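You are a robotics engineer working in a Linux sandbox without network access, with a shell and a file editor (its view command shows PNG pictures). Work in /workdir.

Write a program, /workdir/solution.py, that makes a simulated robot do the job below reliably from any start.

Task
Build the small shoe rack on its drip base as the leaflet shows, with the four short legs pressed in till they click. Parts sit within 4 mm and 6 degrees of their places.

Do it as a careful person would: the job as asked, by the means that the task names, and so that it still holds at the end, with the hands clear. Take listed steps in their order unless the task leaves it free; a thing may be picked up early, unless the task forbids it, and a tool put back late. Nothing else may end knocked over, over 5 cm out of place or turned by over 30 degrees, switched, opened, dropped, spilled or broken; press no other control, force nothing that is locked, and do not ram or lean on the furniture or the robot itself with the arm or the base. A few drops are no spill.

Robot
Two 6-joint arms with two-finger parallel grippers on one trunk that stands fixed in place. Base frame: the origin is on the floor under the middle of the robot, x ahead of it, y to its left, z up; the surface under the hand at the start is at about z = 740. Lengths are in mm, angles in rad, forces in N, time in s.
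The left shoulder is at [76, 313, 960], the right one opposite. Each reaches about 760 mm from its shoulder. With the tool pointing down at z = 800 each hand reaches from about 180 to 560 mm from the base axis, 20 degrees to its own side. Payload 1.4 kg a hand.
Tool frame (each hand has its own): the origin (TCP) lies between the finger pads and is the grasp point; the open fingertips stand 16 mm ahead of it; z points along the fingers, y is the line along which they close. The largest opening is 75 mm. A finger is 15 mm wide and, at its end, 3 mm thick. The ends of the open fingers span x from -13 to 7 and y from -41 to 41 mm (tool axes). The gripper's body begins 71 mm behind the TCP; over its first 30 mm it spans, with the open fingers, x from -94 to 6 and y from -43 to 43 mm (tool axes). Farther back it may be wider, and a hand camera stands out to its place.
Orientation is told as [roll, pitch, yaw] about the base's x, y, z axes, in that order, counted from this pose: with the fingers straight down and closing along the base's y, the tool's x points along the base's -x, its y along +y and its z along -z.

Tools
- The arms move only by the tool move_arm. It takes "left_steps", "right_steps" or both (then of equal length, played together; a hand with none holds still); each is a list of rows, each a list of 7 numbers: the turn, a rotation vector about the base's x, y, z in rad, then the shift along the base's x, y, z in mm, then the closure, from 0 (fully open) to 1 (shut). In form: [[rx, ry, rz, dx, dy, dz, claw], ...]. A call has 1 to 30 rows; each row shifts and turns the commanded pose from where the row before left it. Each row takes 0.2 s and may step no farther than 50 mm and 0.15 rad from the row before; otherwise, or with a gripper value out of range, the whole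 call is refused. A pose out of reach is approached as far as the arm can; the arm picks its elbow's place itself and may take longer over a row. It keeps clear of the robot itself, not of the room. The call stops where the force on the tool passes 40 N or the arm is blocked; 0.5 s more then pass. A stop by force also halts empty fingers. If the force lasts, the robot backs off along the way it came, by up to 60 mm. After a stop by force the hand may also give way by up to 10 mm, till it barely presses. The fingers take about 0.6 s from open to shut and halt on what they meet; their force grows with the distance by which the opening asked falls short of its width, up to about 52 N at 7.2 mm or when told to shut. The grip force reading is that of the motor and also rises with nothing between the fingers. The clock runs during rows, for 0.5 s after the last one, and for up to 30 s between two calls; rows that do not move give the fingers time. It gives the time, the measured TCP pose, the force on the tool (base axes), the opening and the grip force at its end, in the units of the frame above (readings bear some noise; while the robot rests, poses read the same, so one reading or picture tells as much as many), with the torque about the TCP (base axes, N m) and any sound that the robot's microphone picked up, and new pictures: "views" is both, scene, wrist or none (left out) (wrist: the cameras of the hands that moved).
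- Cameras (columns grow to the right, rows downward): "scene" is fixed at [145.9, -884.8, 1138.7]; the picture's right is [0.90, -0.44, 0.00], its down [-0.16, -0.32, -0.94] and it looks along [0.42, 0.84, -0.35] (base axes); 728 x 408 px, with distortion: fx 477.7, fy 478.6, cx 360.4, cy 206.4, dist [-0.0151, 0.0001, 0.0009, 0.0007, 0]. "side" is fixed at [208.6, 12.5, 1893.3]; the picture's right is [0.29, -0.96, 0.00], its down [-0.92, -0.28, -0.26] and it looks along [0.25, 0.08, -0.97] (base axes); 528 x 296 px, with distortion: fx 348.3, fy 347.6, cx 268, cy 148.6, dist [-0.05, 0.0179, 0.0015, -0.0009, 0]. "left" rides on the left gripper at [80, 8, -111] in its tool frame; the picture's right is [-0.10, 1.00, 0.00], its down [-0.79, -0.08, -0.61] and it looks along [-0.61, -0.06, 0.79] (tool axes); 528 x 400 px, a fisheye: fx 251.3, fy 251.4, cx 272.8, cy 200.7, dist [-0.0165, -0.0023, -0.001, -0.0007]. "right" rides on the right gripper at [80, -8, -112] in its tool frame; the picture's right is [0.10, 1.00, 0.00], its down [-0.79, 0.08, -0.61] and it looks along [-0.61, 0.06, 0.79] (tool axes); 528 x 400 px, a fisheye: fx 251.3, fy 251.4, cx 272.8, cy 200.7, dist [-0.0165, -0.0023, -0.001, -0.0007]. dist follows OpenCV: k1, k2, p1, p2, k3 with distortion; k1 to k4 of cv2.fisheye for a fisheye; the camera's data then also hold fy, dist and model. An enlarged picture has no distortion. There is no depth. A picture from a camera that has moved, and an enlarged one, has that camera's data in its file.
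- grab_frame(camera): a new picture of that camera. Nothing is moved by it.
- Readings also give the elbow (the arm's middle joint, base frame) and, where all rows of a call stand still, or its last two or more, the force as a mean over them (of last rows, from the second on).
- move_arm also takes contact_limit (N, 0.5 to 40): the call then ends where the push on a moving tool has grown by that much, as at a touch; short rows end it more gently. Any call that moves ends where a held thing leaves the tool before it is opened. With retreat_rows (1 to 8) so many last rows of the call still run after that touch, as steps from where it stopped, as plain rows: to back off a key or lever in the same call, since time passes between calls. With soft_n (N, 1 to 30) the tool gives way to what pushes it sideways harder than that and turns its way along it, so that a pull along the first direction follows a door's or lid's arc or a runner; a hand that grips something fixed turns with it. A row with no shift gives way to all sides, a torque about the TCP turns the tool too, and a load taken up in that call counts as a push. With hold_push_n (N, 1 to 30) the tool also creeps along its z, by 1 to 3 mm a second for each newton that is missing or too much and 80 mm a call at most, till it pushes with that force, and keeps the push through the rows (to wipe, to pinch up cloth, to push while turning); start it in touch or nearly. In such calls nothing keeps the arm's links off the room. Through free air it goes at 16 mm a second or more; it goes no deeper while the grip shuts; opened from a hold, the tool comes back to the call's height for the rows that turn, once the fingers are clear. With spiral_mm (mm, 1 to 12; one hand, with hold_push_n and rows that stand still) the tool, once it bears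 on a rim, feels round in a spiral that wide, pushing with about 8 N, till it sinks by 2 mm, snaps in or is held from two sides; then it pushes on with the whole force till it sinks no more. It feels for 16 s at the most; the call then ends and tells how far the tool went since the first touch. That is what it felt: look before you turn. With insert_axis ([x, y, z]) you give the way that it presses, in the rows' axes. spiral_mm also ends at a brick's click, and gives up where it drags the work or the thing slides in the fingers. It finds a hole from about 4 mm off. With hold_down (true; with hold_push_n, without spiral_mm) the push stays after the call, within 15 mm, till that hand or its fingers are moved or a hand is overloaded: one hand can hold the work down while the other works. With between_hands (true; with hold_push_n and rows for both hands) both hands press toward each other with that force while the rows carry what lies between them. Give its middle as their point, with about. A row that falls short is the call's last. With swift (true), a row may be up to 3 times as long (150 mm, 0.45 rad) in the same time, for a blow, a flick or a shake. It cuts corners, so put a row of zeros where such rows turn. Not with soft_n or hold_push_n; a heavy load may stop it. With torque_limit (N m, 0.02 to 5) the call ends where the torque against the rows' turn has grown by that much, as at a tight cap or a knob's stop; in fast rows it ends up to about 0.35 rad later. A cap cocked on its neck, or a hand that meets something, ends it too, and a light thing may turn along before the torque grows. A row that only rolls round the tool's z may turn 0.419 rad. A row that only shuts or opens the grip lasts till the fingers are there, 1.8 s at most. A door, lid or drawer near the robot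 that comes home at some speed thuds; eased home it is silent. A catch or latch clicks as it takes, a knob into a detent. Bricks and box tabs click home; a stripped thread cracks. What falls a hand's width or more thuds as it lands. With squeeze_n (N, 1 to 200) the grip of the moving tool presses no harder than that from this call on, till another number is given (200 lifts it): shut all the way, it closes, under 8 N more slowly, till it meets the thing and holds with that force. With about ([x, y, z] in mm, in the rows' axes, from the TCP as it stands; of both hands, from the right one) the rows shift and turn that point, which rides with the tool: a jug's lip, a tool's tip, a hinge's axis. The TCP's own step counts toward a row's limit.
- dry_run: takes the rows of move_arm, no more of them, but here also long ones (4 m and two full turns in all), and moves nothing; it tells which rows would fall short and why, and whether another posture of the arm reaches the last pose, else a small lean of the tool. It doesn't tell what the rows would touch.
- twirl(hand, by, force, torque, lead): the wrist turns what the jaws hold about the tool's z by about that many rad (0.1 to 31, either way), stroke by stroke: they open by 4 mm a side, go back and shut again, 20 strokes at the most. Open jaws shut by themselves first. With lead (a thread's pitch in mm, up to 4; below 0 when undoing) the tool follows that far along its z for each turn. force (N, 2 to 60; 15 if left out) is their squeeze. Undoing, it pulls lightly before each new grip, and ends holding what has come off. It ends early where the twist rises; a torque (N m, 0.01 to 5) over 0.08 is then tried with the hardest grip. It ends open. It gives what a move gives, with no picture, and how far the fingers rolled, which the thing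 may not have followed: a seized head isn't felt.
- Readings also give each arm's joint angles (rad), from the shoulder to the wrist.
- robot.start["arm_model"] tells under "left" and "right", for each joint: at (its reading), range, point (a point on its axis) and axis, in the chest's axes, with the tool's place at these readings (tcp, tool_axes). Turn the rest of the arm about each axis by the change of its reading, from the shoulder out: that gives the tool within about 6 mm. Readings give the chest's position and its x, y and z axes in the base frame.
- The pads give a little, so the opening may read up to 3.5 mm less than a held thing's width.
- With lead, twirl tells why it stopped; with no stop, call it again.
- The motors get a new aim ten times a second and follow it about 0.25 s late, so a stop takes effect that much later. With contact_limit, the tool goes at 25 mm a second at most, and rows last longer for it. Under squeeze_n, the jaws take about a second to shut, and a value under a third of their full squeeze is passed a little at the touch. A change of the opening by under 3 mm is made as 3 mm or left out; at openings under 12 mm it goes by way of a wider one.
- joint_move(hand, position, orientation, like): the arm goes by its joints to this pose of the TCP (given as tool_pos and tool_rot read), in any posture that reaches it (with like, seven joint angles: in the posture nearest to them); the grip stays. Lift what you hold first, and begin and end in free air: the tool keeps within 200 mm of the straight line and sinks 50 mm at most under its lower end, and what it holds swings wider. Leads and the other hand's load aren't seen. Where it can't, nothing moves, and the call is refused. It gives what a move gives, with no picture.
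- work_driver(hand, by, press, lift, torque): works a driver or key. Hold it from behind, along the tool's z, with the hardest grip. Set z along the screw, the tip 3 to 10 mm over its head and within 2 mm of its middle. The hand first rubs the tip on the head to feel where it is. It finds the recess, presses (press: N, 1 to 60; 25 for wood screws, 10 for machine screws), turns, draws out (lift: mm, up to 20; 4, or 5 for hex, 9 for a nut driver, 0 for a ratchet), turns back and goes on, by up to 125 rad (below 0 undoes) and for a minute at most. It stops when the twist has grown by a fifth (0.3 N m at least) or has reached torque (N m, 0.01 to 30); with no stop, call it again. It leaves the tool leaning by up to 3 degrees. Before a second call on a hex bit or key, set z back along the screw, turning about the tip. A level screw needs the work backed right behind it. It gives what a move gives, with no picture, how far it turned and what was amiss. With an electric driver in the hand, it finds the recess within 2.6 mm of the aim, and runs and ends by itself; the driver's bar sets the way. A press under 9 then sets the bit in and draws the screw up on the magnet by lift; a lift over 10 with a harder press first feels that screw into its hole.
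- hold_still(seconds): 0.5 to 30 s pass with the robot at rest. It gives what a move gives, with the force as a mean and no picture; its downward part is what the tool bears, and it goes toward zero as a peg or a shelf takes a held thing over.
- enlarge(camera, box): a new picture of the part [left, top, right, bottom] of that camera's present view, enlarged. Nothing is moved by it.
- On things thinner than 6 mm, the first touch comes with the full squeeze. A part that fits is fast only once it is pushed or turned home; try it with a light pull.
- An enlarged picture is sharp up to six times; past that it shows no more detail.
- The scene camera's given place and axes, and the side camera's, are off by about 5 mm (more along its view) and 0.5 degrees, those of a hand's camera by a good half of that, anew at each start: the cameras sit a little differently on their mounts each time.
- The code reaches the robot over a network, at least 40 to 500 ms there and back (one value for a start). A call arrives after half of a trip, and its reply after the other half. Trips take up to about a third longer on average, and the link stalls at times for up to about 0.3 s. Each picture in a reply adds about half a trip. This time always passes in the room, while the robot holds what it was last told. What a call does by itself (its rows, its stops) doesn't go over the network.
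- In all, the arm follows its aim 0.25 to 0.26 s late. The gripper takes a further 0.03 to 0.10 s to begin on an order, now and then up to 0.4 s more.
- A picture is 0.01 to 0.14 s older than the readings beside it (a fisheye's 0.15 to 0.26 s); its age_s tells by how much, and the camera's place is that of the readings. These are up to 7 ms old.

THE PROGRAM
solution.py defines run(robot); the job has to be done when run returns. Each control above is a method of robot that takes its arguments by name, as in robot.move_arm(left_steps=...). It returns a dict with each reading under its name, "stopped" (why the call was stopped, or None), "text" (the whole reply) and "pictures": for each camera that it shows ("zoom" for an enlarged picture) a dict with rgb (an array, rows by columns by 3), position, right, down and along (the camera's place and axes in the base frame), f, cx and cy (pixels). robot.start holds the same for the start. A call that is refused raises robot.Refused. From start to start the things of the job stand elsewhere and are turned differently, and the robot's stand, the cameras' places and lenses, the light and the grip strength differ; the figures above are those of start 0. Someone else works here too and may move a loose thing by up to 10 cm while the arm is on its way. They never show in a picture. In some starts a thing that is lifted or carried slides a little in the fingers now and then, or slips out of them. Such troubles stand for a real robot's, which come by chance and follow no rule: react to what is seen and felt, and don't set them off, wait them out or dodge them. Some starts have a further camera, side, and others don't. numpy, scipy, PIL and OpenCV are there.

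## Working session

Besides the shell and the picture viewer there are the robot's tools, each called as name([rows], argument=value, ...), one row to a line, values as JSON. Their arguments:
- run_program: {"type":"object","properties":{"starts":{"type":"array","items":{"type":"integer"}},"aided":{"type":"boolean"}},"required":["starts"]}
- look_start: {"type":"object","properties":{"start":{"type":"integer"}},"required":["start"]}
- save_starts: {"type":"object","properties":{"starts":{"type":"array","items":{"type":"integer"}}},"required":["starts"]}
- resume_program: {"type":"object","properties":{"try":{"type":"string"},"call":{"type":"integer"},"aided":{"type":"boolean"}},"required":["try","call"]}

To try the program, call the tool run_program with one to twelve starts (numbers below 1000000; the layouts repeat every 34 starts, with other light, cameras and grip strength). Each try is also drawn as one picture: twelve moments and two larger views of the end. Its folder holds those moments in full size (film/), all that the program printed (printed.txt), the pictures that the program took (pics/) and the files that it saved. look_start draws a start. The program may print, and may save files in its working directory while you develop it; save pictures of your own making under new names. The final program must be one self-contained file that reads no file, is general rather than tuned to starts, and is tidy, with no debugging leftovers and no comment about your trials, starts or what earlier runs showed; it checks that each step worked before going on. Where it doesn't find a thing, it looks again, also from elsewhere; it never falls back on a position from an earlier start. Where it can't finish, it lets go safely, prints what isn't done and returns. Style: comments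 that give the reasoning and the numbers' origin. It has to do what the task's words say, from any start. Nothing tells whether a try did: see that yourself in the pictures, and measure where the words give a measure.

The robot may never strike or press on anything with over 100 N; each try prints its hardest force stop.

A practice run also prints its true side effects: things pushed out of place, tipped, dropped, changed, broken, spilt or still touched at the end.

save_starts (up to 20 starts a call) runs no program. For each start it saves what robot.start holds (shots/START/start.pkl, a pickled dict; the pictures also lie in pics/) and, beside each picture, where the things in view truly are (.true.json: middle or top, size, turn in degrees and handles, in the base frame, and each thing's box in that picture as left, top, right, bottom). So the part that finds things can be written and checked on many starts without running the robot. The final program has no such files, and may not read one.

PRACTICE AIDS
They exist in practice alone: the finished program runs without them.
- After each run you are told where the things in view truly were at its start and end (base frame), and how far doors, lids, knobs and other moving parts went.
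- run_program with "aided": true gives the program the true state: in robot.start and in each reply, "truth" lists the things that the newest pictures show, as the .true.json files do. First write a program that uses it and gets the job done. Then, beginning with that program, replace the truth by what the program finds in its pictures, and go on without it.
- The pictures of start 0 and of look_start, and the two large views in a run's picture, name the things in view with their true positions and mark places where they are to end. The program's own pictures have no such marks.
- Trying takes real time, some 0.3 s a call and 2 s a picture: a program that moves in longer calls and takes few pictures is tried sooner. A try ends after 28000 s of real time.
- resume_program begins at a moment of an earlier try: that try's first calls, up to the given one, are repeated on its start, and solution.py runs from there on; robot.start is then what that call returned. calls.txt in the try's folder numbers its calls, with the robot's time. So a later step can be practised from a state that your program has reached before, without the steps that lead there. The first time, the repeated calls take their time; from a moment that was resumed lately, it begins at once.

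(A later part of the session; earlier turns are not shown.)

```bash
cd /workdir && wc -l src/*.py && cat src/f_scene.py
```

```text
   190 src/a_geom.py
   296 src/b_shapes.py
   545 src/c_vision.py
   299 src/d_arm.py
   302 src/e_plan.py
   540 src/f_scene.py
   663 src/g_job.py
  2835 total

# ------------------------------------------------------------------------------------------------
# The table: what stands on it, where to look at it from, and how to get about over it.
# ------------------------------------------------------------------------------------------------
STANDING = spread(0.7, 0.7, 0, 0, 0, 0.2)  # a thing on the table, from one look to the next
NEW = spread(6, 9, 0, 0, 0, 3)             # a thing that was found by its colour
FALLEN = spread(3, 3, 3, 3, 3, 3)          # and a part that was found as an odd spot
SPOTS = np.mgrid[200:900:50, -600:601:50, TABLE + 20:TABLE + 21].reshape(3, -1).T
# The four ways in which a bar fills about the same room: as it is, end for end, and both upside down.
FLIPS = [pose(np.diag([x, x * z, z]), [0, 0, BAR_HEIGHT * (z < 0)]) for z in (1, -1) for x in (1, -1)]
FITS, GONE = 0.55, 0.38  # share of a thing's edges that is found: about 0.7 in the right place, under 0.3 elsewhere


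def kit():
    """The things that are sought beside the base, each with what stands in it, all about the origin."""
    def make(kind, parent=None, rel=None, sigma=None):
        return Body(kind, SHAPES[kind], parent, on_table(0, 0, 0) if rel is None else rel, sigma)

    holder, rest, leaflet = make("holder"), make("rest"), make("leaflet")
    parts = [make(kind, holder, shift(HOLDER_ROWS[kind], y, HOLDER_FLOOR), spread(0.3, 0.3, 0, 1, 1, 0))
             for kind in ("leg", "post") for y in np.linspace(-SOCKET_Y, SOCKET_Y, 4)]
    parts += [make("handle", holder, shift(x, 0, HOLDER_FLOOR), spread(0.5, 0.5, 0, 0, 1, 0.3)) for x in HOLDER_ROWS["handle"]]
    rods = [make("rod", rest, shift((k - 2.5) * ROD_PITCH, 0, 23), spread(0.5, 1.5, 0, 0, 0, 0.1)) for k in range(6)]
    card = make("card", leaflet, pose(rot_y(29.7 * DEG), [0, 0, 46]))
    return [[holder] + parts, [rest] + rods] + [[make("bar")] for _ in range(4)] + [[leaflet, card]]


def lookouts(side):
    """Joint angles, well inside their ranges, at which the camera faces the table."""
    q = np.random.default_rng(0).uniform([-1.4, -0.9, 0.8, -0.6, -0.9, -1.7], [0.6, 1.0, 2.7, 1.38, 0.9, 1.7], (40000, 6))
    q[:, 0] *= SIDE[side]
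    eyes = np.concatenate([forward(part, side) @ MOUNT[side] for part in np.split(q, 10)])
    clear = eyes[:, :3, :3] @ unit([0, -0.4, 1])  # the middle of the picture's part above the fingers
    x, y, z = eyes[:, :3, 3].T
    q = q[(clear[:, 2] < -0.25) & (x > 150) & (y * SIDE[side] > -120) & (z > TABLE + 130)]
    return q[stand_gap(q) > 30]


class Table:
    surveyed = False

    def __init__(self, robot):
        self.robot, self.things, self.base = robot, [], None
        self.lost = []     # things, each with what stands in it, that are to be found again
        self.doubted = []  # places where a lost part seemed to be, but didn't show well or couldn't be taken
        self.arms = [Arm(robot, side) for side in SIDE]
        self.lookouts = {arm: lookouts(arm.side) for arm in self.arms}

    def other(self, arm):
        return self.arms[arm is self.arms[0]]

    def free_arms(self):
        return [arm for arm in self.arms if not arm.held]

    def obstacles(self, *but):
        return [b for b in self.things if b not in but and b.chain()[-1].kind != "hand"]

    def roots(self):
        """The things that stand on the table by themselves, and whose edges are fitted."""
        return [b for b in self.things if b.parent is None and b.sigma.any()]

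    def family(self, body):
        return [b for b in self.things if body in b.chain()]

    # -- getting about ---------------------------------------------------------------------------
    def route(self, arm, T, opening=None):
        return plan_route(arm, arm.calibration.joints(T), self.obstacles(), self.other(arm), opening)

    def go(self, arm, T, opening=None):
        """Takes the tool to T by a free way; if there is none, the other arm first makes room. Empty fingers
        get a new opening at the start, or else at the end if a thing is still near them."""
        if opening is not None and all(clearance(arm.balls(arm.q[None], width), self.obstacles())[0] > 7
                                       for width in np.linspace(arm.width, opening, 5)):
            arm.set_empty_fingers(opening)
        corners, other, arm.goal = self.route(arm, T), self.other(arm), arm.calibration.joints(T)
        if corners is None and not other.held:
            self.park(other)
            corners = self.route(arm, T)
        if corners is None:
            raise Trouble(f"no free way for the {arm.side} arm")
        arm.follow(eased(arm, corners), rest=2)
        if opening is not None:
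            arm.set_empty_fingers(opening)

    def park(self, arm):
        corners = self.route(arm, arm.calibration.true(parked(arm))) if norm(arm.q - parked(arm)) > 0.15 else None
        if corners is not None:
            arm.follow(eased(arm, corners), rest=2)

    # -- looking ---------------------------------------------------------------------------------
    def screens(self, arm, *own):
        """Gives what may hide things from this arm's camera: all things, and the other arm as it is now."""
        other = self.other(arm)
        arms = [Body("arm", Balls(other.balls(other.q[None], loaded=False)[0])), *own]
        return lambda: arms + [b for b in self.things if b.kind not in ("rest", "unknown")]

    def known(self):
        """The lines (a, b, c: a x + b y + c < 0 inside) 30 mm around all things, once all are found. The
        table's front edge may be nearer than that."""
        if not self.surveyed:
            return []
        corners = np.concatenate([b.corners()[:, :2] for b in self.roots()])
        return np.r_[ConvexHull(corners).equations - [0, 0, 30], [[-1, 0, corners[:, 0].min()]]]

    def picture(self, arm, points=None):
        """A new picture of this arm's camera; with points, an enlarged one of the room around them."""
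        if points is None:
            picture = self.robot.grab_frame(camera=arm.side)["pictures"][arm.side]
        else:  # the 528 px span 170 mm or more: on a finer scale the shapes' own errors would show
            c = apply(inv(arm.eye.pose), points)
            pixels = arm.view.pixels(c)
            half = max(np.ptp(pixels, axis=0).max() / 2 + 12, np.clip(arm.view.focal[0] * 85 / norm(c).mean(), 44, 70))
            middle = np.clip((pixels.min(0) + pixels.max(0)) / 2, half, arm.view.size - half)
            box = np.r_[middle - half, middle + half].astype(int).tolist()
            picture = self.robot.enlarge(camera=arm.side, box=box)["pictures"]["zoom"]
        return View(picture, arm.eye, self.screens(arm, arm.hand), self.known)

    def look(self, arms, focus=(), close=None):
        """Fits the hands, what they hold and the things in `focus` to new pictures. `close` gives sets of
        points of which enlarged pictures are taken as well. Returns, for each thing of which enough shows,
        the share of its edges that lie where they should."""
        fresh, views = [arm for arm in arms if not arm.has_looked or close is None], []
        before = {root: root.corners() for root in self.roots()}
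        for arm in fresh:
            arm.view = self.picture(arm)
            views.append(arm.view)
            self.orient(arm)
        views += self.close_ups(arms, close()) if close else []
        for arm in arms:
            own = [view for view in views if view.eye is arm.eye]
            if any(view is not arm.view for view in own):
                locate(own, outlined(self.obstacles()), [arm.hand], tries=0)
        loose = list(focus) + [arm.grip for arm in arms if arm.held]
        for body in loose:
            self.fit_one(views, body)
        for arm in arms:
            if arm.held and len(arms) > 1:  # the other camera sees what this one can't tell
                locate(views, outlined(self.things), [arm.hand], tries=2)
                self.fit_one(views, arm.grip)
                hit, total = tally([view for view in views if view.eye is not arm.eye], [arm.held])
                if hit < (FITS + 0.05) * total:
                    self.widen(views, outlined(self.things), arm.hand, 2.5)
                locate(views, outlined(self.things), [arm.hand, arm.grip], tries=0, catch=9)
        shares = self.fit(arms, fresh, views, loose)
        for bar in [*focus, *(arm.held for arm in arms if arm.held)]:
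            if bar.kind == "bar" and bar.facing < np.inf and self.face_bar(bar, views):
                raise Reversed("the bar is the other way round")
        for root, corners in before.items():
            if norm(root.corners() - corners).max() > 22:
                raise Trouble(f"the {root.kind} stands elsewhere than it seemed")
        return shares

    def close_ups(self, arms, sets):
        """Enlarged pictures of sets of points, best by a camera whose hand holds nothing; one does for all
        sets if they lie within 120 px."""
        views = []
        for arm in sorted(arms, key=lambda arm: arm.held is not None):
            able = [arm.view.sees(points, self.things).all() and off_axis(arm, points) < 0.8 for points in sets]
            mine, sets = ([points for points, can in zip(sets, able) if can == want] for want in (True, False))
            if mine and np.ptp(arm.view.pixels(apply(inv(arm.eye.pose), np.concatenate(mine))), axis=0).max() < 120:
                mine = [np.concatenate(mine)]
            views += [self.picture(arm, points) for points in mine]
        return views

    def widen(self, views, shown, body, factor):
        """Seeks a body that fits badly farther around its home, and keeps the result if it is clearly better."""
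        near, sigma, (hit, total) = body.rel, body.sigma, tally(views, shown)
        body.rel, body.sigma = body.home, sigma * factor
        locate(views, shown, [body], tries=4, blur=6)
        locate(views, shown, [body], tries=2)
        better, of = tally(views, shown)
        self.note_find(body, 'wide', hit, total, better / (of + 1e-9))
        if better - GONE * of > hit - GONE * total + max(6, 0.03 * total):
            body.home = near = body.rel
        body.rel, body.sigma = near, sigma

    def fit_one(self, views, body):
        """Fits one thing by itself. A held one that doesn't fit nearby may have slid in the fingers."""
        shown = outlined(self.family(body))
        locate(views, shown, [body], tries=2)
        hit, total = tally(views, shown)
        if body.kind == "grip" and hit < (FITS - 0.05) * total:
            self.widen(views, shown, body, np.array([4, 1, 4, 1, 4, 1]))
        if body.kind == "grip" and shown[0].kind == "rod":  # only its ends tell where it lies along its length
            along = np.r_[shown[0].rel[:3, 1] / body.sigma[:3], 0, 0, 0]
            take_best(samples(views, shown), [body], [d * along for d in np.arange(-15, 16, 1.5)], 4, (2.0, 1.2))

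    def orient(self, arm):
        """Fits the hand to its picture. A thing that isn't where it was is sought in the same picture."""
        world = outlined(self.obstacles())
        locate([arm.view], world, [arm.hand], blur=6 if arm.hand.sigma[3:].max() > 2 * DEG else 3)
        hit, total = tally([arm.view], world)
        if hit < FITS * total:
            self.widen([arm.view], world, arm.hand, 2.5)
        score = agreement(samples([arm.view], world))
        for root in self.roots():
            hit, total = sum((score.get(b, 0) for b in self.family(root)), np.zeros(2))
            if total > 25 and hit < GONE * total and self.find(arm.view, self.family(root), around(root.pose)):
                arm.hand.rel = arm.hand.home
                locate([arm.view], world, [arm.hand, root])

    def fit(self, arms, fresh, views, loose):
        """The last fit of a look, of everything at once. The arms with a fresh picture learn from it."""
        things = outlined(self.things)
        free = [arm.hand for arm in arms] + list(dict.fromkeys(loose + self.roots()))
        covariance = np.linalg.inv(locate(views, things, free, tries=0, rounds=2))
        own = {body: covariance[6 * k:6 * k + 6, 6 * k:6 * k + 6] for k, body in enumerate(free)}
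        for arm in arms:
            hit, total = tally([arm.view], outlined(self.obstacles()))
            self.note_find(arm.hand, 'fit', hit, total, 0)
            if arm in fresh and hit > GONE * total:
                arm.calibration.add(arm.q, arm.pose, own[arm.hand] * np.outer(arm.hand.sigma, arm.hand.sigma))
            arm.has_looked = True
        score = agreement(samples(views, things))
        for body in self.roots():
            hit, total = sum((score.get(b, 0) for b in self.family(body)), np.zeros(2))
            shrink = np.clip(np.sqrt(np.diag(own[body])), 0.5, 1) if hit > FITS * total > 50 else 1
            body.put(None, body.rel, np.maximum(body.sigma * shrink, STANDING))
        for arm in self.arms:
            arm.grip.home = arm.grip.rel
        return {body: hit / total for body, (hit, total) in score.items() if total > 6}

    def lookout(self, arm, points, worth, field=0.92):
        """The tool pose, well clear of all else, from which the points are best seen within `field` rad of
        the camera's axis, with its worth. worth(places) gives that of each point from each camera place."""
        q, other = self.lookouts[arm], self.other(arm)
        eyes = arm.calibration.true(q) @ arm.eye.rel
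        value = worth(eyes[:, :3, 3]) * np.exp(-0.04 * norm(q - arm.q))[:, None]
        for part in np.array_split(np.arange(len(q)), 8):
            value[part] *= in_sight((points - eyes[part, None, :3, 3]) @ eyes[part, :3, :3], field)
        best = np.argsort(-value.sum(1))[:min(1200, value.any(1).sum())]
        balls = arm.balls(q[best], 0) + [0, 0, 0, 30]
        best = best[clearance(balls, self.obstacles(), other.balls(other.q[None])[0]) > 10][:80]
        screens = self.screens(arm)()
        total, k = max(((value[k] @ ~hidden(eyes[k, :3, 3], points, screens), k) for k in best), default=(0, 0))
        return total, arm.calibration.true(q[k])

    # -- finding ---------------------------------------------------------------------------------
    def sightings(self, view, family, region):
        """Where a thing, with what stands in it, fits a view, the best place first. Gives for each the worth,
        whether the edges of all its parts fit, and the pose."""
        root, results = family[0], []
        before, self.things = (self.things, root.rel, root.sigma), list(dict.fromkeys(self.things + family))
        root.rel = on_table(0, 0, 0)
        for score, T in scan(view, family, region, 6):
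            if root.kind in ("base", "rest") and T[:3, 0] @ before[1][:3, 0] < 0:  # both ends look alike
                T = T @ pose(rot_z(np.pi))
            root.put(None, T @ on_table(0, 0, 0), NEW)
< truncated lines 258-274 >
... = list(dict.fromkeys(self.things + family))
                family[0].put(None, T, NEW)
                family[0].facing = 0
                return True
        return False

    def note_find(self, *a):
        pass

    def face_bar(self, bar, views):
        """Finds which way round a bar is, by fitting it in all four ways. Earlier looks count too, but no more
        than one good look does. Tells whether it was otherwise than it seemed."""
        start, home, sigma, worth = bar.rel, bar.home, bar.sigma, np.array([bar.facing, 0.0, 0.0, 0.0])
        for k, flip in enumerate(FLIPS):
            bar.put(bar.parent, start @ flip, FALLEN if bar.parent else NEW / 2)
            locate(views, [bar], [bar], tries=2)
            hit, total = tally(views, [bar])
            worth[k] += max(hit - GONE * total, 0)
        self.note_face(bar, worth)
        bar.rel, bar.home = (T @ FLIPS[worth.argmax()] for T in (start, home))
        bar.sigma, bar.facing = sigma, min(np.diff(np.sort(worth))[-1], 25)
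        return worth.argmax() > 0

    def note_face(self, *a):
        pass

    def recentre(self):
        """The first picture sets the things' axes no better than that hand's readings. This moves all things
        together, over the table, to where the looks of both arms agree best with their readings."""
        both = [(arm.calibration, arm.calibration.sway()) for arm in self.arms]
        change = -np.linalg.solve(sum(A.T @ c.inverse @ A for c, A in both), sum(A.T @ c.weights for c, A in both))
        for body in self.obstacles():
            if body.parent is None:
                body.put(None, pose(rot_z(change[2]), [*change[:2], 0]) @ body.rel, body.sigma)
        for arm in self.arms:
            arm.calibration.follow_room(change)
            arm.reckon()

    def anchor(self, arm):
        """An arm's first look may be 6 degrees off. It is fitted to the base, which can't be mistaken."""
        base, view = Body("base", SHAPES["base"], None, on_table(0, 0, 0)), View(arm.view.lens, arm.eye, lambda: [arm.hand])
        for score, T in scan(view, [base], WHOLE_TABLE, 1):
            base.put(None, T @ base.rel, 8 * NEW)
            view.screens = lambda: [arm.hand, base]
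            refine(samples([view], [base]), [base, arm.hand], 18, (9, 7, 5, 4, 3, 2))
            locate([view], [base], [base, arm.hand], tries=0, rounds=3)
            hit, total = tally([view], [base])
            self.note_find(base, score, hit, total, 0)
            if hit > FITS * total > 70:
                if self.base is None:
                    self.base = base
                    self.things.append(base)
                    base.put(None, base.rel, STANDING)
                twin = max(base.pose @ TWINS["base"], key=lambda T: T[:3, 0] @ self.base.pose[:3, 0])
                arm.hand.rel = self.base.pose @ inv(twin) @ arm.pose
                return True
        arm.reckon()
        return False

    def go_look(self, arms, points, weights, past, field=0.92):
        """Takes a picture of the points, and if possible of the base, from a place unlike the past ones."""
        if self.base:
            corners = apply(self.base.pose, np.mgrid[-180:181:180, -95:96:95, 20:21].reshape(3, -1).T)
            points = np.r_[points, corners]
            weights = np.r_[weights / weights.sum(), np.full(9, 0.03 if arms[0].calibration.looks else 1)]
            field = np.r_[np.full(len(points) - 9, field), np.full(9, 0.92)]

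        def worth(eyes):
            return weights * overlook(eyes, points) * np.clip(cdist(eyes, past).min(1, keepdims=True) / 80, 0.1, 1)

        (total, T), arm = max(((self.lookout(arm, points, worth, field), arm) for arm in arms), key=lambda r: r[0][0])
        if total > 0:
            self.go(arm, T, opening=0)
        arm.view = self.picture(arm)
        past.append(arm.eye.pose[:3, 3])
        return arm

    def confirm(self, family, T, past):
        """Has a close look at a place where a thing seemed to be. Returns the arm that looked."""
        root = family[0]
        root.put(None, T, NEW)
        points = np.concatenate([b.corners() for b in outlined(family)])
        arm = self.go_look(self.free_arms(), points, np.ones(len(points)), past, 0.65 if root.kind == "bar" else 0.85)
        self.orient(arm)
        views = [arm.view]
        if self.find(arm.view, family, around(T, 50)) and root.kind == "bar":
            views.append(self.picture(arm, root.corners()))
            self.face_bar(root, views)
            locate(views, [root], [root], tries=2)
            hit, total = tally(views, [root])
            self.note_find(root, 'confirm', hit, total, 0)
            if hit < (GONE + 0.1) * total:
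                self.things.remove(root)
        self.fit([arm], [arm], views, [])
        return arm

    def seek(self, wanted, middle, width):
        """Looks at the spots seen the least, with each arm in turn, and follows up what shows there, till all
        wanted things are found. They are likeliest within `width` of `middle`. A place that was looked at in
        vain counts for less. Returns what isn't found."""
        need, leads, tried, past, turns = likelihood(middle, width), [], [], [np.zeros(3)], itertools.cycle(self.free_arms())
        for count in range(18 + 3 * len(wanted)):
            first = {family[0].kind: family for family in wanted[::-1]}
            leads = [(worth, kind, T) for worth, kind, T in leads if kind in first and not any(covers(b, T) for b in self.roots())]
            best = max(leads, key=lambda lead: lead[0], default=[0])
            if best[0] > np.interp(count, (10, 25), (0.55, 0.4)) and all(arm.calibration.looks for arm in self.arms):
                tried.append(best[1:])
                leads = [(worth * 0.65 ** (kind == best[1] and alike(T, best[2])), kind, T) for worth, kind, T in leads]
                arm = self.confirm(first[best[1]], best[2], past)
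            else:
                arm = self.go_look([next(turns)], SPOTS, need, past)
                if not (arm.calibration.looks or self.anchor(arm)):
                    continue
                self.orient(arm)
                self.fit([arm], [arm], [arm.view], [])
            for family in wanted:  # the leaflet is only to be kept clear of, and needs no close look
                if family[0].kind == "leaflet" and family[0] not in self.things:
                    self.find(arm.view, family, WHOLE_TABLE)
            wanted = [family for family in wanted if family[0] not in self.things]
            if not wanted:
                break
            need *= 1 - 0.8 * arm.view.sees(SPOTS, self.things) * overlook(arm.eye.pose[None, :3, 3], SPOTS)[0]
            for kind, family in {family[0].kind: family for family in wanted}.items():
                found = self.sightings(arm.view, family, WHOLE_TABLE)
                leads += [(worth * 0.87 ** sum(k == kind and alike(T, U) for k, U in tried), kind, T)
                          for n, (worth, _, T) in enumerate(found) if not any(alike(T, better[2]) for better in found[:n])]
        return [family[0] for family in wanted]

    @contextlib.contextmanager
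    def keeping_off(self, *boxes):
        """Meanwhile the hands keep out of these boxes over the table, in which unknown things may be."""
        unknown = Body("unknown", block_shape(*boxes), None, on_table(0, 0, 0))
        self.things.append(unknown)
        try:
            yield
        finally:
            self.things.remove(unknown)

    def survey(self):
        """Finds all things. Till then the hands keep over the posts' height, and off the leaflet's side."""
        with self.keeping_off(([150, -900, 0], [1200, 900, 140]), ([560, -900, 0], [1200, 900, 270])):
            missing = self.seek(kit(), [500, 0], 260)
        if missing and missing[0].kind != "leaflet":
            raise DeadEnd(f"the {missing[0].kind if self.base else 'base'} can't be found")
        self.recentre()
        self.surveyed = True

    # -- finding again ---------------------------------------------------------------------------
    def overview(self, points, weights, past, enlarged=False):
        """A look by a free arm from a lookout. Its views stay true when the arm moves on."""
        arm = self.go_look(self.free_arms(), points, weights, past, 0.7 if enlarged else 0.92)
        self.orient(arm)
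        views = [arm.view] + (self.close_ups([arm], [points]) if enlarged else [])
        self.fit([arm], [arm], views, [])
        hand = Body("hand", arm.hand.shape, None, arm.pose)
        eye = Body("eye", None, hand, arm.eye.rel)
        eye.wood = arm.eye.wood
        return [View(view.lens, eye, self.screens(arm, hand), self.known) for view in views]

    def unlikeliness(self, part):
        """How much more of its edges a part has to show at its pose, because it would float there, or lie
        inside other things by more than a socket's depth, or because that place has disappointed before."""
        balls = placed(part.pose[None], part.shape.balls).swapaxes(0, 1)
        gaps = clearance(balls, [b for b in self.obstacles(part) if b.kind != "unknown"])
        doubts = sum(cdist(balls[:, 0, :3], apply(T, part.shape.balls[:, :3])).min(1).mean() < 8 for T in self.doubted[-8:])
        return 0.01 * max(gaps.min() - 3, 0) + 0.5 * (gaps < -5).mean() ** 2, 0.05 * min(doubts, 4)

    def fit_fallen(self, part, views, starts):
        """Fits a part from each of these poses, a bar also turned over. Returns the best fit's pose, its worth
        and its lead over the other ways round."""
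        flips, results = FLIPS[:4 if part.kind == "bar" else 1], []
        for T, flip in itertools.product(starts, flips):
            part.put(None, T @ flip, FALLEN)
            locate(views, [part], [part], tries=2)
            hit, total = tally(views, [part])
            self.note_find(part, 'fallen', hit, total, sum(self.unlikeliness(part)))
            results.append((hit - (GONE + sum(self.unlikeliness(part))) * total, part.pose))
        worth, T = max(results, key=lambda r: r[0])
        return T, worth, worth - max((w for w, U in results if len(flips) > 1 and norm(way(T, U)[3:]) > 1), default=0)

    def hunt(self, part, seats):
        """Seeks a part that may lie in any way, first around where it was, or that has dropped into one of the
        seats. What looks like it is looked at closely, till it fits from two sides; the longer the search,
        the less well it has to fit. Tells whether it was found."""
        guess, need = part.pose, likelihood(part.corners().mean(0)[:2], 60)
        above = skyline([b for b in self.obstacles() if b.kind != "unknown"])
        maps, views, past, promising, agreed = [], [], [np.zeros(3)], False, 0
        for count in range(26):
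            part.rel = guess
            new = self.overview(part.corners(), np.ones(8), past, True) if promising else self.overview(SPOTS, need, past)
            need *= 1 - 0.6 * new[0].sees(SPOTS) * overlook(new[0].eye.pose[None, :3, 3], SPOTS)[0]
            maps, views = maps[-2:] + [(new[0], odd_map(new[0], self.base))], views[-4:] + new
            self.things.append(part)
            starts = fallen_poses(maps, part.shape, above)[:1 if agreed else 4] + seats * (not agreed)
            found, worth, lead = self.fit_fallen(part, views, [guess] + starts)
            part.rel = found
            hit, total = tally(new, [part])
            fits = hit > (np.interp(count, (6, 18), (FITS, GONE + 0.08)) + self.unlikeliness(part)[0]) * total > 6
            if promising and not fits:
                self.doubted.append(guess)
            guess, agreed, promising = found, (agreed + fits) * promising, worth > 1.5
            self.note_hunt(part, maps, views, agreed, lead)
            if promising and agreed >= 2 and lead > 10:
                part.put(self.base, inv(self.base.pose) @ guess, FALLEN / 2)
                part.facing = 5
                return True
            self.things.remove(part)
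        return False

    def note_hunt(self, *a):
        pass

    def forget(self, body):
        self.lost.append(self.family(body))
        self.things = [b for b in self.things if b not in self.lost[-1]]

    def find_lost(self, slots):
        """A thing that stood on the table is sought standing, as someone may have moved it; a part also lying,
        and in these slots."""
        while self.lost:
            family = self.lost[0]
            body, corners = family[0], np.concatenate([b.corners() for b in family])
            stood = body.parent is None and body.sigma.any()
            height = corners[:, 2].max() - TABLE if stood else BAR_HEIGHT
            with self.keeping_off(([*corners.min(0)[:2] - 100, 0], [*corners.max(0)[:2] + 100, height])):
                body.put(None, body.pose, body.sigma)
                last = body.pose
                if not stood or body.kind in ("leg", "post") or self.seek([family], last[:2, 3], 80):
                    body.rel = last
                    if body.kind not in LIFT or not self.hunt(body, [s.pose() for s in slots if s.kind == body.kind]):
                        raise DeadEnd(f"the {body.kind} can't be found")
            self.lost.pop(0)


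def likelihood(middle, width):
    """For each of the spots on the table, how likely a thing is there."""
    return np.exp(-0.5 * (norm(SPOTS[:, :2] - middle) / width) ** 2) + 0.01


def outlined(bodies):
    return [b for b in bodies if len(b.shape.edges)]


def around(T, distance=125):
    """The region near a pose; by default, where a thing may be that someone has moved by up to 10 cm."""
    return T[:2, 3] + [[-distance], [distance]]


def covers(body, T):
    """Whether a pose's origin lies over or under the body, or within 10 mm of that."""
    place = (inv(body.pose) @ T)[:2, 3]
    return ((place > body.shape.low[:2] - 10) & (place < body.shape.high[:2] + 10)).all()


def alike(A, B):
    """Whether two long things at these poses would stand in each other's way, one along the other."""
    across, along = abs((inv(A) @ B)[:2, 3])
    return across < 24 and along < 130 and abs(wrap(yaw_of(A) - yaw_of(B), np.pi)) < 30 * DEG


def off_axis(arm, points):
    """The angle from the axis of the arm's camera to the middle of the points."""
    return np.arccos(unit(apply(inv(arm.eye.pose), points).mean(0))[2])


def in_sight(c, field):
    """Which points, in the camera's axes, show well: off the picture's border and the shut fingers."""
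    across, down = np.moveaxis(unit(c[..., :2]) * np.arctan2(norm(c[..., :2]), c[..., 2])[..., None], -1, 0)
    return (np.hypot(across, down) < field) & (abs(down) < 0.72) & (down < 0.9 * np.maximum(abs(across) - 0.15, 0) - 0.2)


def overlook(eyes, spots):
    """How well (0 to 1) each spot on the table is seen from each place: from near, and from above."""
    distance = cdist(eyes, spots)
    steep = (eyes[:, 2:] - spots[:, 2]) / distance
    return np.clip((750 - distance) / 300, 0, 1) * np.clip((steep - 0.35) / 0.35, 0, 1)
```

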